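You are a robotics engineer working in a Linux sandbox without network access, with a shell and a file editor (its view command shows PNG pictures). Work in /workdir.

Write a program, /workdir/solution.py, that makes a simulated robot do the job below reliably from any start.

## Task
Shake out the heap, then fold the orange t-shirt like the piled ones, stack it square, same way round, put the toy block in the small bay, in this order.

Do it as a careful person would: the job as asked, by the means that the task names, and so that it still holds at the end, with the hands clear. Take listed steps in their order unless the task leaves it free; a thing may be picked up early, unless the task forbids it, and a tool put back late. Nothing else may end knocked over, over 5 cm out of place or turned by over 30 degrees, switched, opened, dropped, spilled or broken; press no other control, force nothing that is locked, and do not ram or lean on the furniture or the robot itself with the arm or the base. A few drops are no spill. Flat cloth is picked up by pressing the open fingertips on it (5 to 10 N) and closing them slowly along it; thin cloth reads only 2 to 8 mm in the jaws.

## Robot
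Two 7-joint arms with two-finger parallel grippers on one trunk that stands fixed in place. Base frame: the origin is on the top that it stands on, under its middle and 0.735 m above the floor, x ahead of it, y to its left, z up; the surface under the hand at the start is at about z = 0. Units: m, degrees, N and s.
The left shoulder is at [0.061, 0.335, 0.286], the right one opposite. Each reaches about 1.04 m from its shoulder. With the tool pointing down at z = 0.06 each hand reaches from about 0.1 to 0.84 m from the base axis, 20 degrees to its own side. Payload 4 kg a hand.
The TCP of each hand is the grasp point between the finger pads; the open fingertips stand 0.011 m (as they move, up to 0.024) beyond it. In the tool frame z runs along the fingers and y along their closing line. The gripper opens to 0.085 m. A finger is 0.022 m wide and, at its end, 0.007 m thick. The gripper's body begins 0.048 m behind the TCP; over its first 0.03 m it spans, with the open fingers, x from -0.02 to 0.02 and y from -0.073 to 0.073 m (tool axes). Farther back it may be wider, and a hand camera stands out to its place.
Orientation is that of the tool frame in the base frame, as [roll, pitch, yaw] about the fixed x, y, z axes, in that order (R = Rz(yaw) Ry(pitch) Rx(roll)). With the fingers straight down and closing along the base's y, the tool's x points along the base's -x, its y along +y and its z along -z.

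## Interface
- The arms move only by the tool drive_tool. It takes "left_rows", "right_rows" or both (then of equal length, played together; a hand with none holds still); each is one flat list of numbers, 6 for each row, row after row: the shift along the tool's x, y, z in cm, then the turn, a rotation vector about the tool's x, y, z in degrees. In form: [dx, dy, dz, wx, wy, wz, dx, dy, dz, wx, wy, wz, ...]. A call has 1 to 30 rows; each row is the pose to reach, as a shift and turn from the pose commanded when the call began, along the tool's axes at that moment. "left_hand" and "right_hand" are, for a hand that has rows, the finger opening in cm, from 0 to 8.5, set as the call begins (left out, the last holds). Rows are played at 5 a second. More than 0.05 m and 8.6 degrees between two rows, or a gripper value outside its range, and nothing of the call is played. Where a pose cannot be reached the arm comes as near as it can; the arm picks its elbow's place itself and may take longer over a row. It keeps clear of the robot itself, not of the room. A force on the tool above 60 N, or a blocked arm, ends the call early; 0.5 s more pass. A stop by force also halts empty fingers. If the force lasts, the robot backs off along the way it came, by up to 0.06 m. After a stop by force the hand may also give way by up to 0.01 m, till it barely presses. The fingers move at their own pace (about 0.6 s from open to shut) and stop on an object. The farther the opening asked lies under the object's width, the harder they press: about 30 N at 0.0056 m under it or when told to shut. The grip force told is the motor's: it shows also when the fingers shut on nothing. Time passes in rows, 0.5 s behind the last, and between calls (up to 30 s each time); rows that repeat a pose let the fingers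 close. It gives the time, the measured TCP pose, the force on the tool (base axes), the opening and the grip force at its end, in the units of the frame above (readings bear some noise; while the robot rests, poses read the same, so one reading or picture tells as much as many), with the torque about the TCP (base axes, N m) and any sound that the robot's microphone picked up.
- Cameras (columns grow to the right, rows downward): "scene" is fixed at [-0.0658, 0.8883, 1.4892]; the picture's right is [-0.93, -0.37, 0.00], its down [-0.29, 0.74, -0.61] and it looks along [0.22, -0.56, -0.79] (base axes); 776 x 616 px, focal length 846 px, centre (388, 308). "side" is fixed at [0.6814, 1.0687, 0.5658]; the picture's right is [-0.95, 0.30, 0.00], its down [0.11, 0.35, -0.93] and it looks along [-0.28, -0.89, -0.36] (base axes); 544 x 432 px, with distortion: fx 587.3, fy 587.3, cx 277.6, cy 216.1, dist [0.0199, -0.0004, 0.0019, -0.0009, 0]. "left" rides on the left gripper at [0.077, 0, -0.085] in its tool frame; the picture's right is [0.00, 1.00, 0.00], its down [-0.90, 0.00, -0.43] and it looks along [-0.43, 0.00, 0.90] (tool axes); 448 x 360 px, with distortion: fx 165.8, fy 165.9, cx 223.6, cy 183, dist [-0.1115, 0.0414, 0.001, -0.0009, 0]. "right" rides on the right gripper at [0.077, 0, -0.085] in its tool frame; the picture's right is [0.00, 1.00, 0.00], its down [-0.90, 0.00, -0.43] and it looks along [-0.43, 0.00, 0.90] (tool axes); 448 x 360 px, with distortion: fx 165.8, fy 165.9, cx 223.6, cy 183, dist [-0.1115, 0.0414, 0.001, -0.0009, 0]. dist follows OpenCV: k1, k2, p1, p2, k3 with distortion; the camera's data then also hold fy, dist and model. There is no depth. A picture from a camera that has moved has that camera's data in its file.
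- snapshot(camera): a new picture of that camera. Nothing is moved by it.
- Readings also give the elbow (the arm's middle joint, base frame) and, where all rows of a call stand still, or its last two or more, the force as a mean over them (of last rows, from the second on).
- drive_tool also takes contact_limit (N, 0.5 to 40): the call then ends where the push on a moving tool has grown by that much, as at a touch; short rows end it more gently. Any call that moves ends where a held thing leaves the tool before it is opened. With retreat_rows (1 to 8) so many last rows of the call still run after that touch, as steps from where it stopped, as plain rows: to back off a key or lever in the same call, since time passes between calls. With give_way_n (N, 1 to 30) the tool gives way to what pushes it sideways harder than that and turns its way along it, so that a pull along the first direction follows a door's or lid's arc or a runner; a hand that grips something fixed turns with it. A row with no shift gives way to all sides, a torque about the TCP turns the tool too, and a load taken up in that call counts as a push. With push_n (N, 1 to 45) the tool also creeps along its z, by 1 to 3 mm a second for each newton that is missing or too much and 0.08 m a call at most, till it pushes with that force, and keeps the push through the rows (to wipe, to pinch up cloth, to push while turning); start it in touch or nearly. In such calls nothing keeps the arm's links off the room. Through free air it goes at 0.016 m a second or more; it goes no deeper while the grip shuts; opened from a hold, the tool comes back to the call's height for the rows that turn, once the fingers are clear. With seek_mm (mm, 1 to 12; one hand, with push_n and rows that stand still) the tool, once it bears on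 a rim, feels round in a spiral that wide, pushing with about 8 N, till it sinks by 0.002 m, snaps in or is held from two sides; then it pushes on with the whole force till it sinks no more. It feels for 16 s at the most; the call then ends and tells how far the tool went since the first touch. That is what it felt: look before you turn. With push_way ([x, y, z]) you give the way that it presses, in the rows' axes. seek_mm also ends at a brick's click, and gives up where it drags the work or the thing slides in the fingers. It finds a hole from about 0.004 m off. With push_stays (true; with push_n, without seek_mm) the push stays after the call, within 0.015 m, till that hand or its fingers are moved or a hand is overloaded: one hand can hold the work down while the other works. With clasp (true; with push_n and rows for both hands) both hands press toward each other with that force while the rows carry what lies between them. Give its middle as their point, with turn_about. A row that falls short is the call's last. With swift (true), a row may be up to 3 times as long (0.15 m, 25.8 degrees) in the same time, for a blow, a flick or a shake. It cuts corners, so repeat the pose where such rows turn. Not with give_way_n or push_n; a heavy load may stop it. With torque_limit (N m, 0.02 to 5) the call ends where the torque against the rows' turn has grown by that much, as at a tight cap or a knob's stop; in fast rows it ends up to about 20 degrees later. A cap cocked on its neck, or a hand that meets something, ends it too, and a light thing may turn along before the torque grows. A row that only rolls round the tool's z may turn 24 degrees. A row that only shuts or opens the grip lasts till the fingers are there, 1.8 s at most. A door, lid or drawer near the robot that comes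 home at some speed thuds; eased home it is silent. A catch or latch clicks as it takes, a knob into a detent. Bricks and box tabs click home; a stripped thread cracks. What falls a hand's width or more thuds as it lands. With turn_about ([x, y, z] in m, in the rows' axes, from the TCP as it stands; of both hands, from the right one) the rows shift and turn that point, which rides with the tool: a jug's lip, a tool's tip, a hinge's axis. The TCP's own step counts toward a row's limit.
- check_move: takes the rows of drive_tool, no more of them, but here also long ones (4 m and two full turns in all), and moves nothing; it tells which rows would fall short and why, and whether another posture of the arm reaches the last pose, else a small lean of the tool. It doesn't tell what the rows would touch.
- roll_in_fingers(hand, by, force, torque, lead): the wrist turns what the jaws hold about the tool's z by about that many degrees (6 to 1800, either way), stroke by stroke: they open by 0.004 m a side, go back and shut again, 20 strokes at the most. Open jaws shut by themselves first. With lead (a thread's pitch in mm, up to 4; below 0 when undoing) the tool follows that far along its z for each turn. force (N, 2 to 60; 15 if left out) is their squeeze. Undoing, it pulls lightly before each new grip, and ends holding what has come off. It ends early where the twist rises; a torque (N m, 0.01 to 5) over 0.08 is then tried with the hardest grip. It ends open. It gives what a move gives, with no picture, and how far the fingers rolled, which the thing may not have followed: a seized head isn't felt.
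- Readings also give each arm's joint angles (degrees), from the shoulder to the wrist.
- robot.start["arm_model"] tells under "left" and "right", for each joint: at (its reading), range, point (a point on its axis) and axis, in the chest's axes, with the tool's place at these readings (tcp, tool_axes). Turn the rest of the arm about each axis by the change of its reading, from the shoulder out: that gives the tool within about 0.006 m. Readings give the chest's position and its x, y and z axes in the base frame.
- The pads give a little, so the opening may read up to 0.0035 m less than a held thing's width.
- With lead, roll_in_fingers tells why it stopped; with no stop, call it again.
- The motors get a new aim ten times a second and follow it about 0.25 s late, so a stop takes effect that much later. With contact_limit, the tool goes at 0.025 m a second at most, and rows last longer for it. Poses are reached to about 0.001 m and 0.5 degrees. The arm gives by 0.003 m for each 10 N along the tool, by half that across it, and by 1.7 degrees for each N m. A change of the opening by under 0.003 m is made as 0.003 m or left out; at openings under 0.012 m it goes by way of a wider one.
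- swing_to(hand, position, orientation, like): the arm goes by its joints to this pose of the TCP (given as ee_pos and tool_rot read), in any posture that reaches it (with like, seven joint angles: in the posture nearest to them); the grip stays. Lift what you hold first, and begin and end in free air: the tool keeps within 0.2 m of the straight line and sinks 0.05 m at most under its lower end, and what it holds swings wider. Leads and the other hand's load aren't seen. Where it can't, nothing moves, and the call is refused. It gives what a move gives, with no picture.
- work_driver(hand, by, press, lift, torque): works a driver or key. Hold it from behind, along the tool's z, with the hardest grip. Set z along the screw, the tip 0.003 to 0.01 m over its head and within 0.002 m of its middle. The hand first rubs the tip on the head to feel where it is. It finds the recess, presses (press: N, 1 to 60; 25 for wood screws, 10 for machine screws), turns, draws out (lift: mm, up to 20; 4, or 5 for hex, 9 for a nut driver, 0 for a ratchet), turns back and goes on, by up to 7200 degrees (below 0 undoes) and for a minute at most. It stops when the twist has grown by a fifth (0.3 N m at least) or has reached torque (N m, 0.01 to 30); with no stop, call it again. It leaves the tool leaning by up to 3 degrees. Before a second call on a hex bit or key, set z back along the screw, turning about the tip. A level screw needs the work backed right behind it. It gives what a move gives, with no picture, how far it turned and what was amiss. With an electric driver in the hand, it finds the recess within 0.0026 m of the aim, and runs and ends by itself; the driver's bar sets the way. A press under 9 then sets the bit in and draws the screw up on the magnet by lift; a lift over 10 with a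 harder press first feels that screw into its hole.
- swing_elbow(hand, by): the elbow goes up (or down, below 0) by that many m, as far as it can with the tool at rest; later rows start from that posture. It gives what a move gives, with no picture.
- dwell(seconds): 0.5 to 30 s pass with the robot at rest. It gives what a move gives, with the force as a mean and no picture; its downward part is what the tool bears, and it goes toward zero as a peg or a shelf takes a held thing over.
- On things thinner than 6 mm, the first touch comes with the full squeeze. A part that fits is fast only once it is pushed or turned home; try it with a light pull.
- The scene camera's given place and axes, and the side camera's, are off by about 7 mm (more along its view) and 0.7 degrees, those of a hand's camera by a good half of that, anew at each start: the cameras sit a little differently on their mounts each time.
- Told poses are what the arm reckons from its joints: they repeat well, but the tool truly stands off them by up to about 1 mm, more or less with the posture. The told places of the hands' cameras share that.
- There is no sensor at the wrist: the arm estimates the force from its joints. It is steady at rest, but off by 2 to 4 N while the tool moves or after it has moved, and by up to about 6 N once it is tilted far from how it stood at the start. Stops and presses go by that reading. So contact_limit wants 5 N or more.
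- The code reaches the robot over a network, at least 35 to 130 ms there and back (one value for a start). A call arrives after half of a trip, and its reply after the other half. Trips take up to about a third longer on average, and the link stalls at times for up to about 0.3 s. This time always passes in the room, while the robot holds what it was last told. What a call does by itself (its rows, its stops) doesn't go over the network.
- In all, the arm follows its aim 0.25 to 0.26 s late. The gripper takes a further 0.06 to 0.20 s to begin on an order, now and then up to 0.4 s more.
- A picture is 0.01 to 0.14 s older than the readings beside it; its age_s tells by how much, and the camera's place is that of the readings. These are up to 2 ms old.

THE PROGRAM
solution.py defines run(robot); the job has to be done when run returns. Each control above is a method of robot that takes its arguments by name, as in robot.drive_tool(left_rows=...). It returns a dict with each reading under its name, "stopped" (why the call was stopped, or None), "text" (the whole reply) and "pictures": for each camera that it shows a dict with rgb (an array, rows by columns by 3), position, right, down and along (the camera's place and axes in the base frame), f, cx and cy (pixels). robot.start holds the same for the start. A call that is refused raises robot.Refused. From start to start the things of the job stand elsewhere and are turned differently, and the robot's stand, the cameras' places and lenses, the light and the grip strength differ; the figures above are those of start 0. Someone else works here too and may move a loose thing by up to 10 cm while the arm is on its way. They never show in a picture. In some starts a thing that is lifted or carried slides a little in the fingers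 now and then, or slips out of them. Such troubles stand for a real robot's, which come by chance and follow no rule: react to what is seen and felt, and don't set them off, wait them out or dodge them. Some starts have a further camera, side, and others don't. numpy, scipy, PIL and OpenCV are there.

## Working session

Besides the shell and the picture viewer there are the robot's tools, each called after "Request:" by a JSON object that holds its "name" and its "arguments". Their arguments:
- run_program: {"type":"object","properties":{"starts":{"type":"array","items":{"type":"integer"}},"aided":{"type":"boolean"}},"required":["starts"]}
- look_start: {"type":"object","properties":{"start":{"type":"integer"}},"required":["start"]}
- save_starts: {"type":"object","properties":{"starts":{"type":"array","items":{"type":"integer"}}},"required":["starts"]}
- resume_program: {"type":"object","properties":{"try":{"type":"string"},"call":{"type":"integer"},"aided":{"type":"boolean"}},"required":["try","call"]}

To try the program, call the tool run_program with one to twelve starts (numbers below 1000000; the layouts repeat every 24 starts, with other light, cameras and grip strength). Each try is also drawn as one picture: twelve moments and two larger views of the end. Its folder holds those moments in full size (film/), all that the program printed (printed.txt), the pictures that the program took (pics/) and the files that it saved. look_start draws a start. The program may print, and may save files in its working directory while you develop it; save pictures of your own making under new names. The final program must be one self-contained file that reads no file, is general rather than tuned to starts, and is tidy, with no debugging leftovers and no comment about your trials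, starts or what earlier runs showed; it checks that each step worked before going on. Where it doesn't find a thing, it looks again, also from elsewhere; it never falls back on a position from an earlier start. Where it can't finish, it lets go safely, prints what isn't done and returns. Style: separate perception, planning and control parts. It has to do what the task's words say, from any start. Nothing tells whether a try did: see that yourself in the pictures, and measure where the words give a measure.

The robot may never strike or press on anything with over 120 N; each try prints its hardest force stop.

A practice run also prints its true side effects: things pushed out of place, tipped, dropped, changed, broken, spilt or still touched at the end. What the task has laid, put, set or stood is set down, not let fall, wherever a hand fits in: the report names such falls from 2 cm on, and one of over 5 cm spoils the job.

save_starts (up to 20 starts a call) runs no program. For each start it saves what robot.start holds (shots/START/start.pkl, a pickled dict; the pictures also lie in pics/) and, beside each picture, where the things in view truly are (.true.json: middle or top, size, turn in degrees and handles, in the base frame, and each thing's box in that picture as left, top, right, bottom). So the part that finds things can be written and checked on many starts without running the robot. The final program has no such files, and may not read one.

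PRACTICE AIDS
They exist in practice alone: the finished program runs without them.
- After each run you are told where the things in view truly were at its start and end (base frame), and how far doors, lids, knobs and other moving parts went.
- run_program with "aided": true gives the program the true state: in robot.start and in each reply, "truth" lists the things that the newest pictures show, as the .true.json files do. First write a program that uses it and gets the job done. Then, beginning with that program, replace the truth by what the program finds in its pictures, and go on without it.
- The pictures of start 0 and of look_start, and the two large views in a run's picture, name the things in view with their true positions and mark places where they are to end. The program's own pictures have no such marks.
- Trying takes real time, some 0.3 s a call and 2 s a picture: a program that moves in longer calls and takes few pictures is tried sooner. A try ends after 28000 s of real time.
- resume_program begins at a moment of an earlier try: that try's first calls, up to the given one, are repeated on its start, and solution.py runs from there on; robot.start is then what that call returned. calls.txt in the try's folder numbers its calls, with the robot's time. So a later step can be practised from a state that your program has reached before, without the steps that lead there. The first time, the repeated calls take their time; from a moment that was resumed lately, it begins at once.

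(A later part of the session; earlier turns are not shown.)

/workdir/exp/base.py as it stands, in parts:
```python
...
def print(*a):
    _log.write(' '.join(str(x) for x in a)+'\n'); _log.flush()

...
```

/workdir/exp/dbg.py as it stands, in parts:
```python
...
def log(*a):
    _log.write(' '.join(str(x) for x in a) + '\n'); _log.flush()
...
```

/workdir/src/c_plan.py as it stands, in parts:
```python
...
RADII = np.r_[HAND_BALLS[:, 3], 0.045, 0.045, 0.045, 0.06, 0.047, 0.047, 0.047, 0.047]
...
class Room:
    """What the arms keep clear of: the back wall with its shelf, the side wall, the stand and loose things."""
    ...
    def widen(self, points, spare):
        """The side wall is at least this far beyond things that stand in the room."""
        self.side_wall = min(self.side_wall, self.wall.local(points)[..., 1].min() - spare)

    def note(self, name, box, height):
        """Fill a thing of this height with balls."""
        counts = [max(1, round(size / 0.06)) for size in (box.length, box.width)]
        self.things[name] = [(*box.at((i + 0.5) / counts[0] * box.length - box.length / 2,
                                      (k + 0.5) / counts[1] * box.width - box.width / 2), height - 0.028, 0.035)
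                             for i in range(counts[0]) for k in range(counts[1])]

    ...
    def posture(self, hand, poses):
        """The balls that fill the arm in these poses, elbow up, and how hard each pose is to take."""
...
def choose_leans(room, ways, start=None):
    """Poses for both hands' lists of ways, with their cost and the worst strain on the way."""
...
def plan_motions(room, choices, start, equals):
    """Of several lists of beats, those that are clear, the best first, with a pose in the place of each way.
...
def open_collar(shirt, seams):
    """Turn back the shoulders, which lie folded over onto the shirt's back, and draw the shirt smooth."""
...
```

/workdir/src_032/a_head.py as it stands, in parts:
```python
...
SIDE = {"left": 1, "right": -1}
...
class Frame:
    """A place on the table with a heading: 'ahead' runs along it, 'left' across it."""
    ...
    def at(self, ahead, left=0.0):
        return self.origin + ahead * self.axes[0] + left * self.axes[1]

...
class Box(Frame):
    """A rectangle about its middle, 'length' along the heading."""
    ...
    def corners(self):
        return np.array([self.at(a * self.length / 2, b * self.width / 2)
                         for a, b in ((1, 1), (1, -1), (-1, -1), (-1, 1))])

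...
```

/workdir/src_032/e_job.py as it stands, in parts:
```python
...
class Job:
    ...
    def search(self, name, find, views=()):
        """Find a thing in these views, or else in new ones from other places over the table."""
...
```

```bash
cd /workdir && grep -n "= survey" runs/033_start5575/log.txt | cut -c1-400; grep -h "= survey" runs/0{2,3}*_start*/log.txt /dev/null | wc -l; for d in runs/02[4-9]_start* runs/03*_start*; do n=${d##*start}; if [ $((n%24)) = 7 ]; then echo $d $(grep "= survey" $d/log.txt | sed 's/.*wall/wall/; s/block.*laid/laid/; s/pile true.*//') $(grep "^flap strain" $d/log.txt | head -1); fi; done; cat exp/rooms.py | head -40; cat tools/place.py
```

```text
44:= survey None cal [ 0.597 -1.337  7.674] [-4.494  5.187  4.466] wall [0.718 0.166] 45.5 side -0.111 block [0.017 0.15 ] 63.4 0.033 x 0.034 pile [ 0.562 -0.296] 50.4 0.208 x 0.172 tray [ 0.548 -0.317] -131.4 0.357 x 0.247 laid [0.496 0.181] 42.0 pile true [ 0.563 -0.292] 50.0 pile err [-0.004 -0.002] 0.4 bay err [0.004 0.002] cpu 18.0
143
runs/024_start2887 wall [0.7 0.184] 44.6 side -0.124 laid [0.501 0.231] 48.0 flap strain 0 choices 3 clear 3
runs/024_start2911 wall [0.729 0.163] 45.1 side -0.112 laid [0.501 0.231] 48.0 flap strain 0 choices 3 clear 3
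runs/024_start2935 wall [0.703 0.186] 44.3 side -0.124 laid [0.496 0.181] 42.0 flap strain 0 choices 3 clear 3
runs/027_start3775 wall [0.708 0.175] 45.1 side -0.117 laid [0.501 0.231] 48.0 flap strain 0 choices 3 clear 3
runs/027_start3943 wall [0.688 0.198] 44.2 side -0.128 laid [0.501 0.231] 48.0 flap strain 0 choices 3 clear 3
runs/028_start4039 wall [0.726 0.161] 45.5 side -0.109 laid [0.483 0.27 ] 54.0 flap strain 0 choices 3 clear 3
runs/029_start4351 wall [0.737 0.15 ] 44.5 side -0.122 laid [0.496 0.201] 42.0 flap strain 0 choices 3 clear 3
runs/029_start4519 wall [0.72 0.174] 45.1 side -0.109 laid [0.501 0.216] 48.0 flap strain 0 choices 3 clear 1
runs/030_start4615 wall [0.714 0.174] 45.5 side -0.108 laid [0.501 0.231] 48.0 flap strain 0 choices 3 clear 3
runs/030_start4639 wall [0.719 0.164] 44.4 side -0.127 laid [0.481 0.196] 48.0 flap strain 0 choices 3 clear 3
runs/031_start4975 wall [0.706 0.172] 43.6 side -0.139 laid [0.496 0.201] 42.0 flap strain 0 choices 3 clear 3
runs/033_start5575 wall [0.718 0.166] 45.5 side -0.111 laid [0.496 0.181] 42.0 flap strain 0 choices 3 clear 0

ROOMS = {0: {'wall': [[0.882, -0.195], 0.9], 'pile': [[0.413, -0.421], 8.9, 0.21, 0.173], 'tray': [[0.387, -0.429], -172.6, 0.356, 0.244], 'block': [[0.344, 0.273], 15.9, 0.037, 0.031], 'right': [0.4226, -0.1812], 'laid': [[0.5899, 0.1634], 36.0]}, 1: {'wall': [[0.877, -0.026], -0.2], 'pile': [[0.394, -0.339], 14.1, 0.211, 0.174], 'tray': [[0.37, -0.349], -168.1, 0.356, 0.245], 'block': [[0.371, 0.415], 4.1, 0.037, 0.036], 'right': [0.3656, -0.0872], 'laid': [[0.6219, 0.225], 30.0]}, 2: {'wall': [[0.824, -0.189], -0.3], 'pile': [[0.368, -0.482], 9.9, 0.21, 0.174], 'tray': [[0.344, -0.489], -172.2, 0.354, 0.243], 'block': [[0.294, 0.3], 17.8, 0.038, 0.03], 'right': [0.4648, -0.2821],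 'laid': [[0.5499, 0.0934], 36.0]}, 3: {'wall': [[0.876, -0.039], 0.6], 'pile': [[0.386, -0.249], 24.0, 0.209, 0.172], 'tray': [[0.363, -0.262], -157.9, 0.357, 0.247], 'block': [[0.386, 0.463], 83.9, 0.034, 0.039], 'right': [0.444, -0.1192], 'laid': [[0.6161, 0.3355], 42.0]}, 4: {'wall': [[0.877, -0.036], -0.2], 'pile': [[0.413, -0.259], 15.5, 0.209, 0.173], 'tray': [[0.389, -0.269], -166.3, 0.357, 0.246], 'block': [[0.387, 0.433], 64.8, 0.038, 0.036], 'right': [0.4553, -0.0651], 'laid': [[0.5899, 0.3034], 36.0]}, 5: {'wall': [[0.878, -0.079], -0.1], 'pile': [[0.416, -0.347], -19.2, 0.21, 0.172], 'tray': [[0.392, -0.341], 159.1, 0.357, 0.245], 'block': [[0.371, 0.343], 71.6, 0.034, 0.038], 'right': [0.4433, -0.1241], 'laid': [[0.6219, 0.225], 30.0]}, 6: {'wall': [[0.875, -0.15], 0.0], 'pile': [[0.425, -0.453], 0.3, 0.209, 0.171], 'tray': [[0.399, -0.455], 178.3, 0.358, 0.248], 'block': [[0.389, 0.295], 25.5, 0.037, 0.035], 'right': [0.4001, -0.2264], 'laid': [[0.5899, 0.1234], 36.0]}, 7: {'wall': [[0.724, 0.163], 45.3], 'pile': [[0.561, -0.294], 50.8, 0.211, 0.173], 'tray': [[0.547, -0.315], -131.1, 0.355, 0.245], 'block': [[0.025, 0.148], 68.2, 0.032, 0.038], 'right': [0.4936, -0.2287], 'laid': [[0.5005, 0.2311], 48.0]}, 8: {'wall': [[0.828, -0.169], -0.1], 'pile': [[0.353, -0.402], 10.7, 0.21, 0.172], 'tray': [[0.327, -0.41], -171.5, 0.357, 0.244], 'block': [[0.314, 0.282], 16.7, 0.037, 0.033], 'right': [0.483, -0.2492], 'laid': [[0.59, 0.1], 0.0]}, 9: {'wall': [[0.875, -0.041], 0.6], 'pile': [[0.412, -0.362], 0.5, 0.211, 0.172], 'tray': [[0.386, -0.365], 179.0, 0.356, 0.246], 'block': [[0.353, 0.426], 11.3, 0.036, 0.034], 'right': [0.4437, -0.1197], 'laid': [[0.6219, 0.205], 30.0]}, 10: {'wall': [[0.867, 0.066], -0.9], 'pile': [[0.377, -0.209], 3.5, 0.209, 0.172], 'tray':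 [[0.351, -0.214], -178.3, 0.355, 0.244], 'block': [[0.363, 0.562], 80.0, 0.036, 0.037], 'right': [0.3759, -0.0002], 'laid': [[0.6161, 0.3805], 42.0]}, 11: {'wall': [[0.879, -0.043], 0.1], 'pile': [[0.376, -0.354], -2.7, 0.209, 0.172], 'tray': [[0.349, -0.355], 175.2, 0.357, 0.247], 'block': [[0.381, 0.45], 6.3, 0.039, 0.034], 'right': [0.5368, -0.0842], 'laid': [[0.5899, 0.2234], 36.0]}, 12: {'wall': [[0.874, -0.067], -0.6], 'pile': [[0.383, -0.363], -12.2, 0.207, 0.172], 'tray': [[0.357, -0.361], 166.1, 0.358, 0.246], 'block': [[0.383, 0.41], 76.5, 0.034, 0.037], 'right': [0.3629, -0.0991], 'laid': [[0.6019, -0.065], -30.0]}, 13: {'wall': [[0.873, -0.24], -0.0], 'pile': [[0.393, -0.479], -15.6, 0.21, 0.171], 'tray': [[0.368, -0.474], 162.2, 0.356, 0.245], 'block': [[0.388, 0.256], 71.6, 0.036, 0.04], 'right': [0.4622, -0.2861], 'laid': [[0.5899, 0.0834], 36.0]}, 14: {'wall': [[0.827, -0.09], 0.1], 'pile': [[0.368, -0.326], -11.4, 0.21, 0.172], 'tray': [[0.342, -0.323], 166.6, 0.358, 0.246], 'block': [[0.314, 0.391], 63.4, 0.035, 0.036], 'right': [0.4329, -0.1557], 'laid': [[0.5819, 0.24], 30.0]}, 15: {'wall': [[0.874, -0.102], 0.4], 'pile': [[0.41, -0.361], 0.2, 0.21, 0.172], 'tray': [[0.385, -0.364], 178.3, 0.358, 0.247], 'block': [[0.385, 0.367], 14.0, 0.039, 0.034], 'right': [0.502, -0.2083], 'laid': [[0.6219, 0.205], 30.0]}, 16: {'wall': [[0.867, 0.06], -2.9], 'pile': [[0.382, -0.192], 19.4, 0.208, 0.173], 'tray': [[0.358, -0.204], -162.8, 0.357, 0.247], 'block': [[0.362, 0.554], 82.9, 0.039, 0.038], 'right': [0.3736, -0.0379], 'laid': [[0.6005, 0.4161], 48.0]}, 17: {'wall': [[0.83, -0.23], 1.2], 'pile': [[0.34, -0.565], -1.5, 0.21, 0.171], 'tray': [[0.314, -0.567], 176.1, 0.355, 0.246], 'block': [[0.331, 0.239], 3.0, 0.035, 0.036], 'right': [0.381, -0.2581], 'laid':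 [[0.5499, 0.0734], 36.0]}, 18: {'wall': [[0.873, -0.086], 0.5], 'pile': [[0.443, -0.336], -10.3, 0.21, 0.171], 'tray': [[0.418, -0.334], 167.7, 0.357, 0.246], 'block': [[0.35, 0.316], 11.3, 0.038, 0.035], 'right': [0.3637, -0.096], 'laid': [[0.6099, 0.2234], 36.0]}, 19: {'wall': [[0.827, -0.149], 0.4], 'pile': [[0.351, -0.422], 7.4, 0.209, 0.172], 'tray': [[0.325, -0.428], -174.5, 0.357, 0.245], 'block': [[0.311, 0.285], 87.5, 0.034, 0.035], 'right': [0.4679, -0.2765], 'laid': [[0.5699, 0.1634], 36.0]}, 20: {'wall': [[0.879, -0.173], 1.0], 'pile': [[0.431, -0.562], 4.3, 0.206, 0.17], 'tray': [[0.406, -0.566], -177.3, 0.356, 0.246], 'block': [[0.382, 0.286], 63.4, 0.036, 0.036], 'right': [0.4845, -0.2471], 'laid': [[0.5899, 0.0734], 36.0]}, 21: {'wall': [[0.879, -0.078], -0.3], 'pile': [[0.371, -0.388], 22.9, 0.211, 0.173], 'tray': [[0.348, -0.401], -159.1, 0.355, 0.246], 'block': [[0.36, 0.396], 76.0, 0.035, 0.037], 'right': [0.447, -0.1081], 'laid': [[0.6118, 0.1804], 24.0]}, 22: {'wall': [[0.874, -0.161], 0.1], 'pile': [[0.408, -0.454], 12.3, 0.209, 0.172], 'tray': [[0.383, -0.463], -170.0, 0.358, 0.246], 'block': [[0.377, 0.27], 71.6, 0.036, 0.038], 'right': [0.4751, -0.2639], 'laid': [[0.65, 0.08], 0.0]}, 23: {'wall': [[0.823, 0.096], -0.3], 'pile': [[0.337, -0.123], -6.1, 0.21, 0.172], 'tray': [[0.31, -0.123], 171.9, 0.356, 0.246], 'block': [[0.299, 0.58], 9.5, 0.04, 0.038], 'right': [0.3764, 0.01], 'laid': [[0.5899, 0.4184], 36.0]}}
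"""python -m tools.place [layouts]: the chosen work place in the rooms really seen, with and without the block"""
from tools.s import *
import pickle
S=mod(('a_head','b_see','c_plan')); R=pickle.load(open('/workdir/out/rooms.pkl','rb'))
def setup(k,block=True):
    r=R[k]; room=S.Room(S.Frame(*r['wall']),r['right']); pile,tray,blk=(S.Box(*r[n]) for n in ('pile','tray','block'))
    room.widen(pile.origin,0.16); room.widen(tray.corners(),0.045); room.note('pile',pile,S.PILE_TOP); room.note('tray',tray,S.TRAY_RIM)
    if block: room.note('block',blk,S.BLOCK_SIZE)
    taken=r['bare']==0
    for b in [tray,S.Box((0,0),0,0.14,0.18)]+[S.Box(S.SHOULDER[h],0,0.1,0.1) for h in S.HANDS]+[blk]*block: taken=taken|b.contains(S.TABLE_GRID.points)
    return room,cv2.distanceTransform((~taken).astype(np.uint8),cv2.DIST_L2,5)*S.TABLE_GRID.cell,pile,blk
if __name__=='__main__':
  ims=[];lab=[]; G=S.choose_work_place.__globals__; real=G['key_cost']
  for k in (map(int,sys.argv[1:]) if sys.argv[1:] else sorted(R)):
    row=[k]
    for block in (True,):
        room,cl,pile,blk=setup(k,block); got=[]
        G['key_cost']=lambda room,ch:(got.append((real(room,ch),ch[0][0].ways['left'].place)),got[-1][0])[1]
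        t=time.time(); laid=S.choose_work_place(room,cl); n=6
        first=S.hang_and_lay(laid,dict(left=0,right=0))[0].ways['left'].place; i=next(i for i in range(0,len(got),n) if np.allclose(got[i][1],first))
        body=np.array([(a,b) for a in np.arange(-.46,.01,.02) for b in np.arange(-.25,.26,.02) if abs(b)<(.16 if a>-.22 or a<-.4 else .25)])
        row+=['|',laid.origin.round(2),round(laid.heading),np.rint([g[0] for g in got[i:i+n]]).astype(int),'clear %d'%(1000*cl[S.TABLE_GRID.index(laid.origin+body@laid.axes)].min())]
        if block: im=cv2.cvtColor(np.clip(cl*4000,0,200).astype(np.uint8),cv2.COLOR_GRAY2BGR)
        P=laid.origin+np.array([(0,.157),(-.29,.157),(-.35,.24),(-.466,.055),(-.466,-.055),(-.35,-.24),(-.29,-.157),(0,-.157)])@laid.axes
        cv2.polylines(im,[np.c_[S.TABLE_GRID.index(P)[::-1]].astype(np.int32)],True,(0,0,255) if block else (0,200,0),1)
    print(*row,'%.0fs'%(time.time()-t),flush=True); ims.append(np.ascontiguousarray(im[::-1,::-1][20:,40:420])); lab.append(str(k))
  cv2.imwrite('out/a.png',mont(ims,5,1.0,lab))
```

```bash
cd /workdir && python -m tools.stages 33 s1b 0.0019 4 && grep -h -m2 "= is_spread" runs/033_start*/log.txt | grep -v "False cpu" | cut -c1-170; for d in runs/033_start*; do echo $d $(grep "= survey" $d/log.txt | sed 's/.*laid/laid/; s/pile true.*//'); done
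```

```text
= is_spread False [ 0.704 -0.016] 13.3 w 0.171 len 0.131 twist -10 False False [-0.095  0.098 -0.053 -0.13 ] cpu 0.1
= is_spread False [0.578 0.109] 26.5 w 0.315 len 0.280 twist -2 True False [-0.282  0.246 -0.263 -0.206] cpu 0.1
= is_spread False [0.732 0.085] 3.7 w 0.153 len 0.146 twist -30 False False [-0.135  0.08  -0.015 -0.128] cpu 0.1
= is_spread False [0.586 0.042] 13.8 w 0.322 len 0.280 twist -2 True False [-0.296  0.246 -0.283 -0.212] cpu 0.1
= is_spread False [0.794 0.163] -1.5 w 0.150 len 0.149 twist -3 False False [-0.103  0.089 -0.094 -0.08 ] cpu 0.1
= is_spread False [0.646 0.071] -16.9 w 0.313 len 0.280 twist -3 True False [-0.3    0.237 -0.273 -0.209] cpu 0.1
= is_spread False [ 0.702 -0.017] -8.9 w 0.150 len 0.144 twist -20 False False [-0.138  0.076 -0.074 -0.097] cpu 0.1
= is_spread False [ 0.605 -0.111] -16.1 w 0.313 len 0.271 twist -3 True False [-0.284  0.244 -0.257 -0.205] cpu 0.1
= is_spread False [0.528 0.221] 45.8 w 0.156 len 0.157 twist -17 False False [-0.136  0.076 -0.082 -0.105] cpu 0.1
= is_spread False [0.429 0.199] 37.2 w 0.314 len 0.274 twist -3 True False [-0.285  0.191 -0.264 -0.224] cpu 0.2
= is_spread False [0.745 0.297] 15.9 w 0.175 len 0.132 twist -2 False False [-0.085  0.108 -0.075 -0.123] cpu 0.1
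= is_spread False [0.634 0.311] 18.8 w 0.315 len 0.280 twist -4 True False [-0.297  0.242 -0.263 -0.212] cpu 0.1
= is_spread False [0.709 0.001] -3.1 w 0.143 len 0.134 twist -21 False False [-0.116  0.084 -0.032 -0.132] cpu 0.1
= is_spread False [0.543 0.075] 18.8 w 0.312 len 0.267 twist 2 True False [-0.243  0.234 -0.261 -0.219] cpu 0.1
= is_spread False [0.706 0.229] 1.5 w 0.141 len 0.135 twist -26 False False [-0.121  0.076 -0.019 -0.133] cpu 0.1
= is_spread False [0.571 0.344] 26.0 w 0.317 len 0.268 twist 4 True False [-0.242  0.228 -0.27  -0.221] cpu 0.1
= is_spread False [0.684 0.051] 24.8 w 0.138 len 0.133 twist -27 False False [-0.126  0.078 -0.025 -0.12 ] cpu 0.2
= is_spread False [0.511 0.056] 46.7 w 0.317 len 0.266 twist -1 True False [-0.272  0.253 -0.264 -0.215] cpu 0.1
= is_spread False [0.768 0.146] 52.2 w 0.181 len 0.127 twist 22 False False [-0.054  0.13  -0.137 -0.072] cpu 0.1
= is_spread False [0.595 0.233] 38.2 w 0.319 len 0.276 twist -3 True False [-0.291  0.248 -0.267 -0.21 ] cpu 0.2
= is_spread False [0.675 0.058] 31.4 w 0.190 len 0.136 twist 1 False False [-0.077  0.113 -0.081 -0.125] cpu 0.1
= is_spread False [0.543 0.166] 36.3 w 0.319 len 0.277 twist -4 True False [-0.294  0.243 -0.258 -0.215] cpu 0.2
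= is_spread False [0.699 0.149] -1.2 w 0.148 len 0.135 twist -22 False False [-0.139  0.071 -0.067 -0.105] cpu 0.1
= is_spread False [0.598 0.01 ] -6.0 w 0.312 len 0.274 twist -4 True False [-0.292  0.241 -0.262 -0.21 ] cpu 0.1
runs/033_start5472 laid [0.592 0.105] 24.0
runs/033_start5498 laid [0.585 0.024] 12.0
runs/033_start5523 laid [0.64 0.055] -18.0
runs/033_start5550 laid [ 0.62 -0.125] -18.0
runs/033_start5575 laid [0.496 0.181] 42.0
runs/033_start5602 laid [0.64 0.305] 18.0
runs/033_start5629 laid [0.585 0.044] 12.0
runs/033_start5656 laid [0.62 0.305] 18.0
runs/033_start5681 laid [0.536 0.046] 42.0
runs/033_start5706 laid [0.61 0.223] 36.0
runs/033_start5731 laid [0.55 0.163] 36.0
runs/033_start5757 laid [ 0.609 -0.002] -6.0
```

View /workdir/out/a.png

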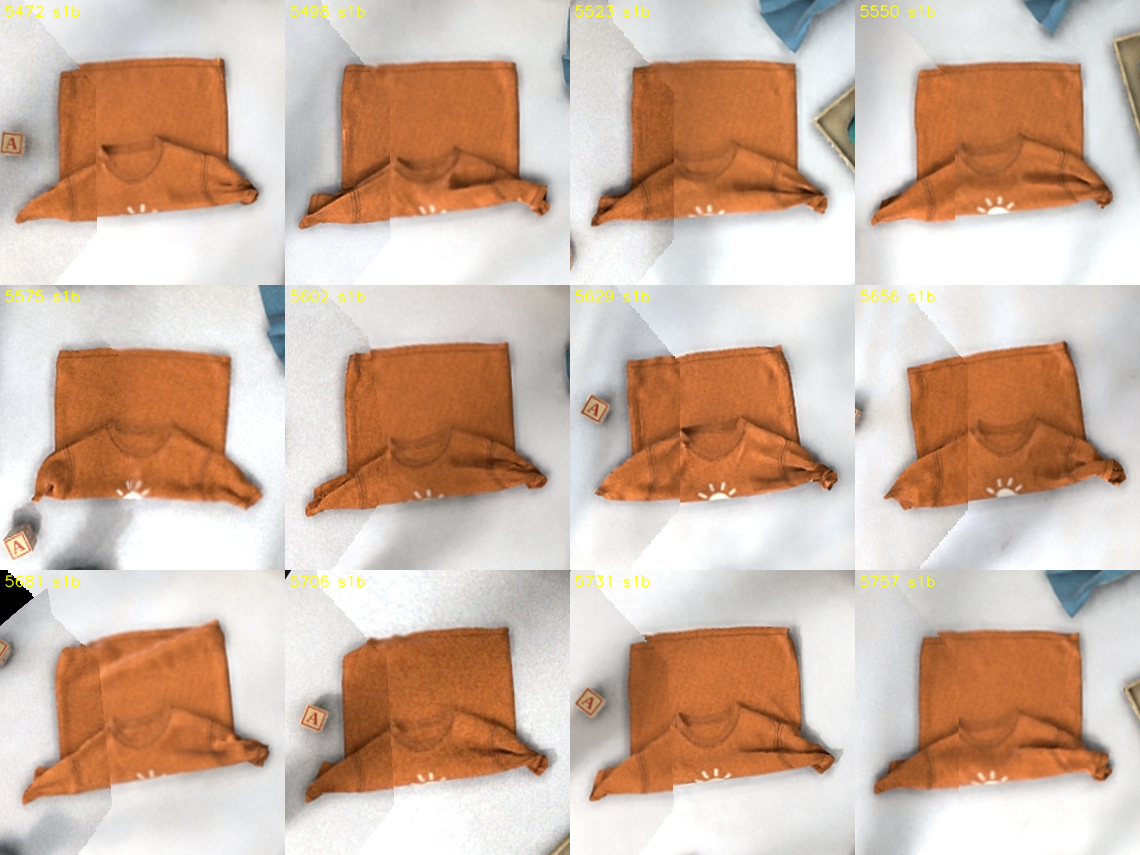

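```bash
cd /workdir && sed -n 44,60p runs/033_start5575/log.txt | cut -c1-420; for d in runs/029_start4351 runs/031_start4975 runs/024_start2935 runs/030_start4639; do echo $d; grep -A3 "^heap strain" $d/log.txt | head -4 | cut -c1-300;  grep -A2 "'left_hand': 0, 'right_hand': 0" $d/log.txt | head -3; grep "= is_spread" $d/log.txt | sed -n 2p; done
```

```text
= survey None cal [ 0.597 -1.337  7.674] [-4.494  5.187  4.466] wall [0.718 0.166] 45.5 side -0.111 block [0.017 0.15 ] 63.4 0.033 x 0.034 pile [ 0.562 -0.296] 50.4 0.208 x 0.172 tray [ 0.548 -0.317] -131.4 0.357 x 0.247 laid [0.496 0.181] 42.0 pile true [ 0.563 -0.292] 50.0 pile err [-0.004 -0.002] 0.4 bay err [0.004 0.002] cpu 18.0
s1 strain 0 choices 4 clear 4
     l 125:-5,3 116:-6,7 107:6,15
     r -53:-1,3 -62:-2,5 -72:-2,8
     elbows_up True 
   #12 drive_tool 7 {'left_hand': 2.0, 'right_hand': 2.0} t 40.2 real 13 None
      l [0.3374, 0.1806, 0.3566] [-1.7, 1.7, 1.0] w 0.0195 0.0 [  47    3    5   96   14   86 -152]
      r [0.4112, -0.0343, 0.3555] [-0.1, -1.2, 2.5] w 0.0195 0.0 [  37   18    3   76   -8   84 -106]
      off [ 0.5 -0.6  0.5] [-0.1  0.5  0.2]
   #13 snap s1_left
   #14 snap s1_right
= is_spread False [0.528 0.221] 45.8 w 0.156 len 0.157 twist -17 False False [-0.136  0.076 -0.082 -0.105] cpu 0.1
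heap strain 0 choices 2 clear 1
     ? 8:l.flip 0.009 | 9*:l.flip 0.009 | 17:l.j2 0.010 | 19:l.j2 0.010
     l 79:10,20 51:9,21 23:9,12 -4:16,9 -4:16,9 -4:16,9 -4:16,9 -4:15,-1 -4:15,-1 -4:15,-1* -4:16,9 -5:14,13 -7:13,17 -9:12,21 -9:4,32 -9:4,32 -9:2,22 -9:4,16 -9:6,26 -9:4,16 -9:7,36 -9:9,46 -9:20,54 -9:22,64 -9:22,64 -9:22,64 -9:17,42 -9:13,30 -9:11,28 -9:9,26 -9:7,23 -9:3,20 -9:3,20 -9:3,20 -9:-7,21 -9:-7,21
     r -38:7,18 -5:14,22 28:19,33 61:19,35 61:14,26 61:14,26 61:14,26 61:14,26 61:14,26 61:14,26* 61:14,26 26:19,20 -8:10,13 -44:10,11 -44:10,11 -44:10,11 -44:10,11 -44:14,14 -44:14,14 -44:14,14 -44:7,21 -44:6,35 -44:6,50 -44:13,71 -44:20,64 -44:20,64 -44:11,41 -44:9,24 -44:8,8 -44:6,6 -44:3,4 -44:0,0 -44:0,0 -44:0,0 -44:0,0 -44:0,0
     elbows_up True 
runs/029_start4351
heap strain 0 choices 2 clear 1
     ? 16:l.j2 0.008 | 17:l.j2 0.011 | 19:l.j2 0.011
     l 79:10,20 51:9,21 24:9,12 -3:6,10 -3:5,0 -3:5,0 -3:5,0 -3:5,0 -3:5,0 -3:5,0* -3:5,0 -5:3,4 -7:2,8 -9:2,22 -9:4,32 -9:4,32 -9:2,22 -9:4,16 -9:-4,27 -9:4,16 -9:7,36 -9:9,46 -9:10,55 -9:22,64 -9:22,64 -9:22,64 -9:7,43 -9:3,31 -9:1,29 -9:-1,27 -9:-3,25 -9:-7,21 -9:-7,21 -9:-7,21 -9:-17,23 -9:-17,2
     r -38:7,18 -5:14,22 28:19,34 62:19,35 62:14,27 62:14,27 62:14,27 62:14,27 62:14,27 62:14,27* 62:14,27 26:19,20 -8:10,13 -44:10,11 -44:10,11 -44:10,11 -44:10,11 -44:14,14 -44:14,14 -44:14,14 -44:14,29 -44:13,43 -44:13,57 -44:6,78 -44:20,64 -44:20,64 -44:11,41 -44:9,24 -44:8,8 -44:6,6 -44:3,4 -44
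   #21 drive_tool 1 {'left_hand': 0, 'right_hand': 0} t 60.1 real 159 None
      l [0.3726, 0.1596, 0.0254] [-0.2, -1.9, 9.8] w 0.004 8.6 [ 31  34   1 129   8  12 -34]
      r [0.5916, 0.1481, 0.0284] [0.2, -1.5, 5.1] w 0.0029 29.0 [ 33  57  -7  79 -24  19  48]
= is_spread False [0.483 0.208] 43.6 w 0.314 len 0.276 twist -2 True False [-0.287  0.24  -0.273 -0.206] cpu 0.1
runs/031_start4975
heap strain 0 choices 2 clear 1
     ? 16:l.j2 0.008 | 17:l.j2 0.011 | 19:l.j2 0.011
     l 79:13,16 51:12,13 23:6,11 -4:5,0 -4:5,0 -4:5,0 -4:5,0 -4:5,0 -4:5,0 -4:5,0* -4:5,0 -6:3,4 -7:2,8 -9:2,22 -9:4,32 -9:4,32 -9:2,22 -9:4,16 -9:-4,27 -9:4,16 -9:7,36 -9:9,46 -9:10,55 -9:22,64 -9:22,64 -9:22,64 -9:7,43 -9:3,31 -9:1,29 -9:-1,27 -9:-3,25 -9:-7,21 -9:-7,21 -9:-7,21 -9:-17,23 -9:-17,2
     r -39:7,18 -5:15,22 27:20,33 61:19,35 61:14,26 61:14,26 61:14,26 61:14,26 61:14,26 61:14,26* 61:14,26 26:19,20 -8:10,13 -44:10,11 -44:10,11 -44:10,11 -44:10,11 -44:14,14 -44:14,14 -44:14,14 -44:14,29 -44:13,43 -44:13,57 -44:6,78 -44:20,64 -44:20,64 -44:11,41 -44:9,24 -44:8,8 -44:6,6 -44:3,4 -44
   #20 drive_tool 1 {'left_hand': 0, 'right_hand': 0} t 57.8 real 74 None
      l [0.3767, 0.1603, 0.0263] [-1.4, -1.2, 5.1] w 0.0037 33.0 [ 27  34  -4 128  17  14 -42]
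      r [0.5928, 0.1455, 0.0297] [-0.6, 3.2, 6.3] w 0.0022 33.4 [ 33  56  -6  80 -26  18  49]
= is_spread False [0.443 0.207] 49.1 w 0.310 len 0.264 twist 3 True False [-0.241  0.224 -0.266 -0.215] cpu 0.1
runs/024_start2935
heap strain 0 choices 1 clear 1
     ? 7:l.shelf 0.016 | 8:l.shelf 0.017 r.flip 0.020 | 9*:l.shelf 0.017 r.flip 0.020 | 17:l.j2 0.011 | 19:l.j2 0.011
     l 132:-9,-1 132:-10,3 133:10,-1 133:17,9 133:17,9 133:17,9 133:10,16 133:-12,10 133:-19,17 133:-19,17* 133:3,24 127:3,4 121:-4,6 116:-12,11 116:-16,20 116:-16,20 116:-12,11 116:-4,6 116:-17,10 116:-4,6 116:-13,24 116:-8,37 116:-4,50 116:10,68 116:23,63 116:14,59 116:-1,39 116:-8,24 116:-6,13 11
     r -20:-1,19 6:12,20 33:23,29 60:23,21 60:15,26 60:15,26 60:15,26 60:19,35 60:24,44 60:24,44* 60:6,31 25:6,24 -9:10,13 -44:10,11 -44:10,11 -44:10,11 -44:10,11 -44:14,14 -44:14,14 -44:14,14 -44:7,21 -44:6,35 -44:6,50 -44:13,71 -44:20,64 -44:20,64 -44:11,41 -44:9,24 -44:8,8 -44:6,6 -44:3,4 -44:0,0
   #26 drive_tool 1 {'left_hand': 0, 'right_hand': 0} t 52.7 real 57 None
      l [0.3823, 0.1684, 0.028] [0.5, -0.1, 9.3] w 0.0037 22.5 [  50   51   31   99  -18   61 -146]
      r [0.5917, 0.1384, 0.0263] [0.8, 2.1, 5.4] w 0.002 23.0 [  4  71 -47  96 -19 -18  73]
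= is_spread False [0.535 0.217] 45.5 w 0.154 len 0.156 twist -20 False True [-0.148  0.076 -0.082 -0.102] cpu 0.1
runs/030_start4639
heap strain 0 choices 2 clear 1
     ? 17:l.j2 0.012 | 19:l.j2 0.012 | 34:l.fixed 0.021
     l 79:22,11 51:18,10 23:9,9 -4:5,0 -4:5,0 -4:5,0 -4:5,0 -4:5,0 -4:5,0 -4:5,0* -4:5,0 -4:3,4 -3:1,8 -3:0,22 -3:0,32 -3:0,32 -3:0,22 -3:2,6 -3:3,26 -3:2,6 -3:3,26 -3:3,36 -3:4,46 -3:14,56 -3:24,55 -3:24,55 -3:12,43 -3:0,32 -3:-3,19 -3:-5,17 -3:-6,14 -3:-9,11 -3:-9,11 -3:-19,11 -3:-40,2 -3:-29,12
     r -39:7,18 -5:15,22 27:24,24 61:23,21 61:14,26 61:14,26 61:14,26 61:14,26 61:14,26 61:14,26* 61:14,26 28:18,20 -4:9,14 -38:9,12 -38:9,12 -38:9,12 -38:9,12 -38:12,16 -38:12,16 -38:12,16 -38:11,30 -38:9,44 -38:13,66 -38:-2,78 -38:13,66 -38:13,66 -38:7,41 -38:7,25 -38:7,9 -38:5,6 -38:3,4 -38:0,0 -
   #20 drive_tool 1 {'left_hand': 0, 'right_hand': 0} t 57.5 real 126 None
      l [0.3744, 0.1605, 0.0255] [-1.1, 0.6, 6.1] w 0.0035 9.4 [ 37  34   9 129 -15  13 -10]
      r [0.589, 0.147, 0.0286] [-0.2, 1.7, 6.0] w 0.0027 10.0 [ 35  56  -4  80 -31  19  53]
= is_spread False [0.463 0.202] 50.0 w 0.319 len 0.278 twist -3 True False [-0.288  0.237 -0.263 -0.209] cpu 0.1
```

```bash
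cd /workdir && cat > /tmp/t1.py <<'EOF'
from tools.s import *
import re
S=mod(('a_head','b_see','c_plan'))
def room_of(d):
    txt=open(d+'/log.txt').read(); l=[x for x in txt.split('\n') if x.startswith('= survey')][0]
    def g(n,box=True):
        m=re.search(n+r' \[(.*?)\] (\S+)'+(r' (\S+) x (\S+)' if box else ''),l); a=[np.array(m[1].split(),float)]+[float(x) for x in m.groups()[1:]]
        return S.Box(*a) if box else S.Frame(*a)
    wall=g('wall',0); room=S.Room(wall,(0.49,-0.228)); pile,tray,blk=g('pile'),g('tray'),g('block')
    room.widen(pile.origin,0.16); room.widen(tray.corners(),0.045); room.note('pile',pile,S.PILE_TOP); room.note('tray',tray,S.TRAY_RIM); room.note('block',blk,S.BLOCK_SIZE)
    return room,g('laid',0),pile,tray,blk
def explain(room, motion):
    g = S.choose_leans.__globals__; real = g['penalty']; out = []
    names = 'far near j6 j7 az j2 straight flip shelf back side table pole fixed'.split()
    for k, b in enumerate(motion):
        B = {}; row = []
        for h in S.HANDS:
            got = []; g['penalty'] = lambda x: (got.append(float(np.max(x))), real(x))[1]
            B[h] = room.posture(h, b.ways[h][None])[0][0]; g['penalty'] = real
            row += ['%s.%s %.3f' % (h[0], n, v) for n, v in zip(names, got) if v > 0.008]
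        d = np.linalg.norm(B['left'][:, None] - B['right'], axis=2) - S.RADII[:, None] - S.RADII
        if d.min() < 0.012: row.append('pair%s %.3f' % (list(map(int, np.unravel_index(d.argmin(), d.shape))), d.min()))
        if row: out.append('%d%s:' % (k, '*' if b.grip == 0 else '') + ' '.join(row))
    return ' | '.join(out)
if __name__=='__main__':
    room,laid,pile,tray,blk=room_of('runs/033_start5575')
    shirt=S.Frame((0.429,0.199),37.2); seams={h:shirt.at(-0.19,0.01+0.11*S.SIDE[h]) for h in S.HANDS}
    start={'left':np.array([.2845,.1378,.33,132,-15,2]),'right':np.array([.434,-.034,.33,-48,-5,6])}
    S.choose_leans.__globals__['MOST_STRAIN']=1e9
    for ch in S.open_collar(shirt,seams):
        m=S.plan_motions(room,[ch],start,1)[0]; print(explain(room,m)); print([ (b.ways['left'][:3].round(3).tolist(), b.ways['right'][:3].round(3).tolist()) for b in m[-3:]])
EOF
PYTHONPATH=. python /tmp/t1.py
```

```text
Traceback (most recent call last):
  File "/tmp/t1.py", line 1, in <module>
    from tools.s import *
  File "/workdir/tools/s.py", line 1, in <module>
    from tools.v import *
  File "/workdir/tools/v.py", line 2, in <module>
    from geo import *
  File "/workdir/tools/geo.py", line 1, in <module>
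    import numpy as np, cv2, json, pickle, sys
ModuleNotFoundError: No module named 'cv2'
```

```bash
cd /workdir && cp /tmp/t1.py tools/rr.py && python -m tools.rr
```

```text
5:l.j7 0.009 | 6:l.j7 0.009 | 7*:l.j7 0.009 | 12:l.fixed 0.028 | 13:l.fixed 0.042 | 14:l.fixed 0.043 | 15:l.fixed 0.045 | 16:l.fixed 0.068 | 17:l.az 0.008 l.fixed 0.053
[([0.026, 0.031, 0.005], [0.163, -0.141, 0.005]), ([0.008, 0.016, 0.009], [0.144, -0.157, 0.009]), ([0.0, 0.01, 0.055], [0.137, -0.163, 0.055])]
13:l.fixed 0.028 | 14:l.fixed 0.042 | 15:l.fixed 0.043 | 16:l.fixed 0.045 | 17:l.fixed 0.069 | 18:l.fixed 0.053
[([0.026, 0.031, 0.005], [0.163, -0.141, 0.005]), ([0.008, 0.016, 0.009], [0.144, -0.157, 0.009]), ([0.0, 0.01, 0.055], [0.137, -0.163, 0.055])]
6:l.j7 0.009 | 7:l.j7 0.009 | 8*:l.j7 0.009 | 13:l.fixed 0.028 | 14:l.fixed 0.042 | 15:l.fixed 0.043 | 16:l.fixed 0.045 | 17:l.fixed 0.068 | 18:l.az 0.008 l.fixed 0.053
[([0.026, 0.031, 0.005], [0.163, -0.141, 0.005]), ([0.008, 0.016, 0.009], [0.144, -0.157, 0.009]), ([0.0, 0.01, 0.055], [0.137, -0.163, 0.055])]
```

```bash
cd /workdir && cat tools/strips.py; cat tools/hem.py; ls runs/033_start5757 runs/033_start5656 | grep pkl | tr '\n' ' '; python -m tools.strips 33
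```

```text
"""python -m tools.strips RUN [starts]: the shirt spread, after each side fold and halved"""
from tools.s import *
from tools.stages import fused
import re
S=mod(); ims=[]; res=float(os.environ.get('RES',0.0019)); cols=int(os.environ.get('COLS',2))
for d in dirs(int(sys.argv[1])):
    n=d.split('start')[-1]
    if sys.argv[2:] and n not in sys.argv[2:]: continue
    F=None; row=[]; seen=set()
    for l in open(d+'/log.txt'):
        if ' snap ' in l: name=l.split()[-1].split('_')[0]
        m=re.match(r'= is_spread True \[(.*?)\] (\S+)',l)
        if m: F=S.Frame(np.array(m[1].split(),float),float(m[2]))
        if F and name not in seen and l.startswith(('= is_spread True','= is_narrow','= is_halved')):
            seen.add(name); k=len(row); w,c=[(0.53,0),(0.4,-0.065),(0.27,0),(0.27,0)][min(k,3)]
            o=fused(d,name,(0.48,w),res,0.004+0.003*k,F.heading+180,F.at(-0.205,c))
            if k>=2:
                for x in (-0.09,0.09): u=int((w/2+x)/res); o[::4,u]=(255,0,0)
            row.append(o)
    if row:
        o=np.hstack(row); W=int(1.48/res); o=np.pad(o,((0,0),(0,max(0,W-o.shape[1])),(0,0)))[:,:W].copy(); cv2.putText(o,n,(2,12),0,0.45,(0,0,255),1); ims.append(o)
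cv2.imwrite('out/a.png',mont(ims,cols,1.0,['']*len(ims)))
"""python -m tools.hem RUN: where hem corners, neck and outline ends lie, halved and stacked (aided only)"""
from tools.s import *
import re,ast
S=mod(); R=[]
for run in sys.argv[1:]:
  for d in dirs(int(run)):
    n=d.split('start')[-1]; t=None; out={}
    for l in open(d+'/log.txt'):
        m=re.match(r'  truth (\[.*?\]) (\[\[.*?\]\]) (\[.*?\]) (\S+) (\S+) (.*)',l)
        if m: t=[np.array(ast.literal_eval(x)) for x in m.groups()]
        m=re.match(r'= (is_halved|is_stacked) (\w+) \[(.*?)\] (\S+) (\S+) x (\S+) all \[(.*?)\]',l)
        if m and t is not None:
            B=S.Frame(np.array(m[3].split(),float),float(m[4])); L=float(m[5]); allL=float(m[7].split()[0]); c=B.local(t[1]); nk=B.local(t[2])
            out[m[1]+(m[2] if m[1]=='is_halved' else '')]=1000*np.r_[L,allL,c[:,0]+L/2,nk[0]+L/2]
    if len(out)==3:
        row=np.concatenate([out[k] for k in ('is_halvedFalse','is_halvedTrue','is_stacked')]); R.append(row); print(n,' | '.join(' '.join('%4.0f'%x for x in row[k:k+7]) for k in (0,7,14)))
row=np.mean(R,0); print('mean',' | '.join(' '.join('%4.0f'%x for x in row[k:k+7]) for k in (0,7,14)))
row=np.std(R,0); print('sd  ',' | '.join(' '.join('%4.0f'%x for x in row[k:k+7]) for k in (0,7,14)))
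block_left.pkl blockb_left.pkl s1_left.pkl s1_right.pkl s1b_left.pkl s1b_right.pkl s1c_left.pkl s1c_right.pkl s1d_left.pkl s1d_right.pkl s3_left.pkl s3_right.pkl s3b_left.pkl s3b_right.pkl s4_left.pkl s4_right.pkl s5_right.pkl s6_right.pkl stack_right.pkl sv_left.pkl sv_right.pkl svb_right.pkl block_right.pkl blockb_right.pkl close_left.pkl close_right.pkl s1_left.pkl s1_right.pkl s1b_left.pkl s1b_right.pkl s1c_left.pkl s1c_right.pkl s1d_left.pkl s1d_right.pkl s1e_left.pkl s1e_right.pkl s1f_left.pkl s1f_right.pkl s1g_left.pkl s1g_right.pkl s3_left.pkl s3_right.pkl s3b_left.pkl s3b_right.pkl s4_left.pkl s4_right.pkl s5_right.pkl s6_right.pkl stack_right.pkl sv_left.pkl sv_right.pkl svb_right.pkl 
```

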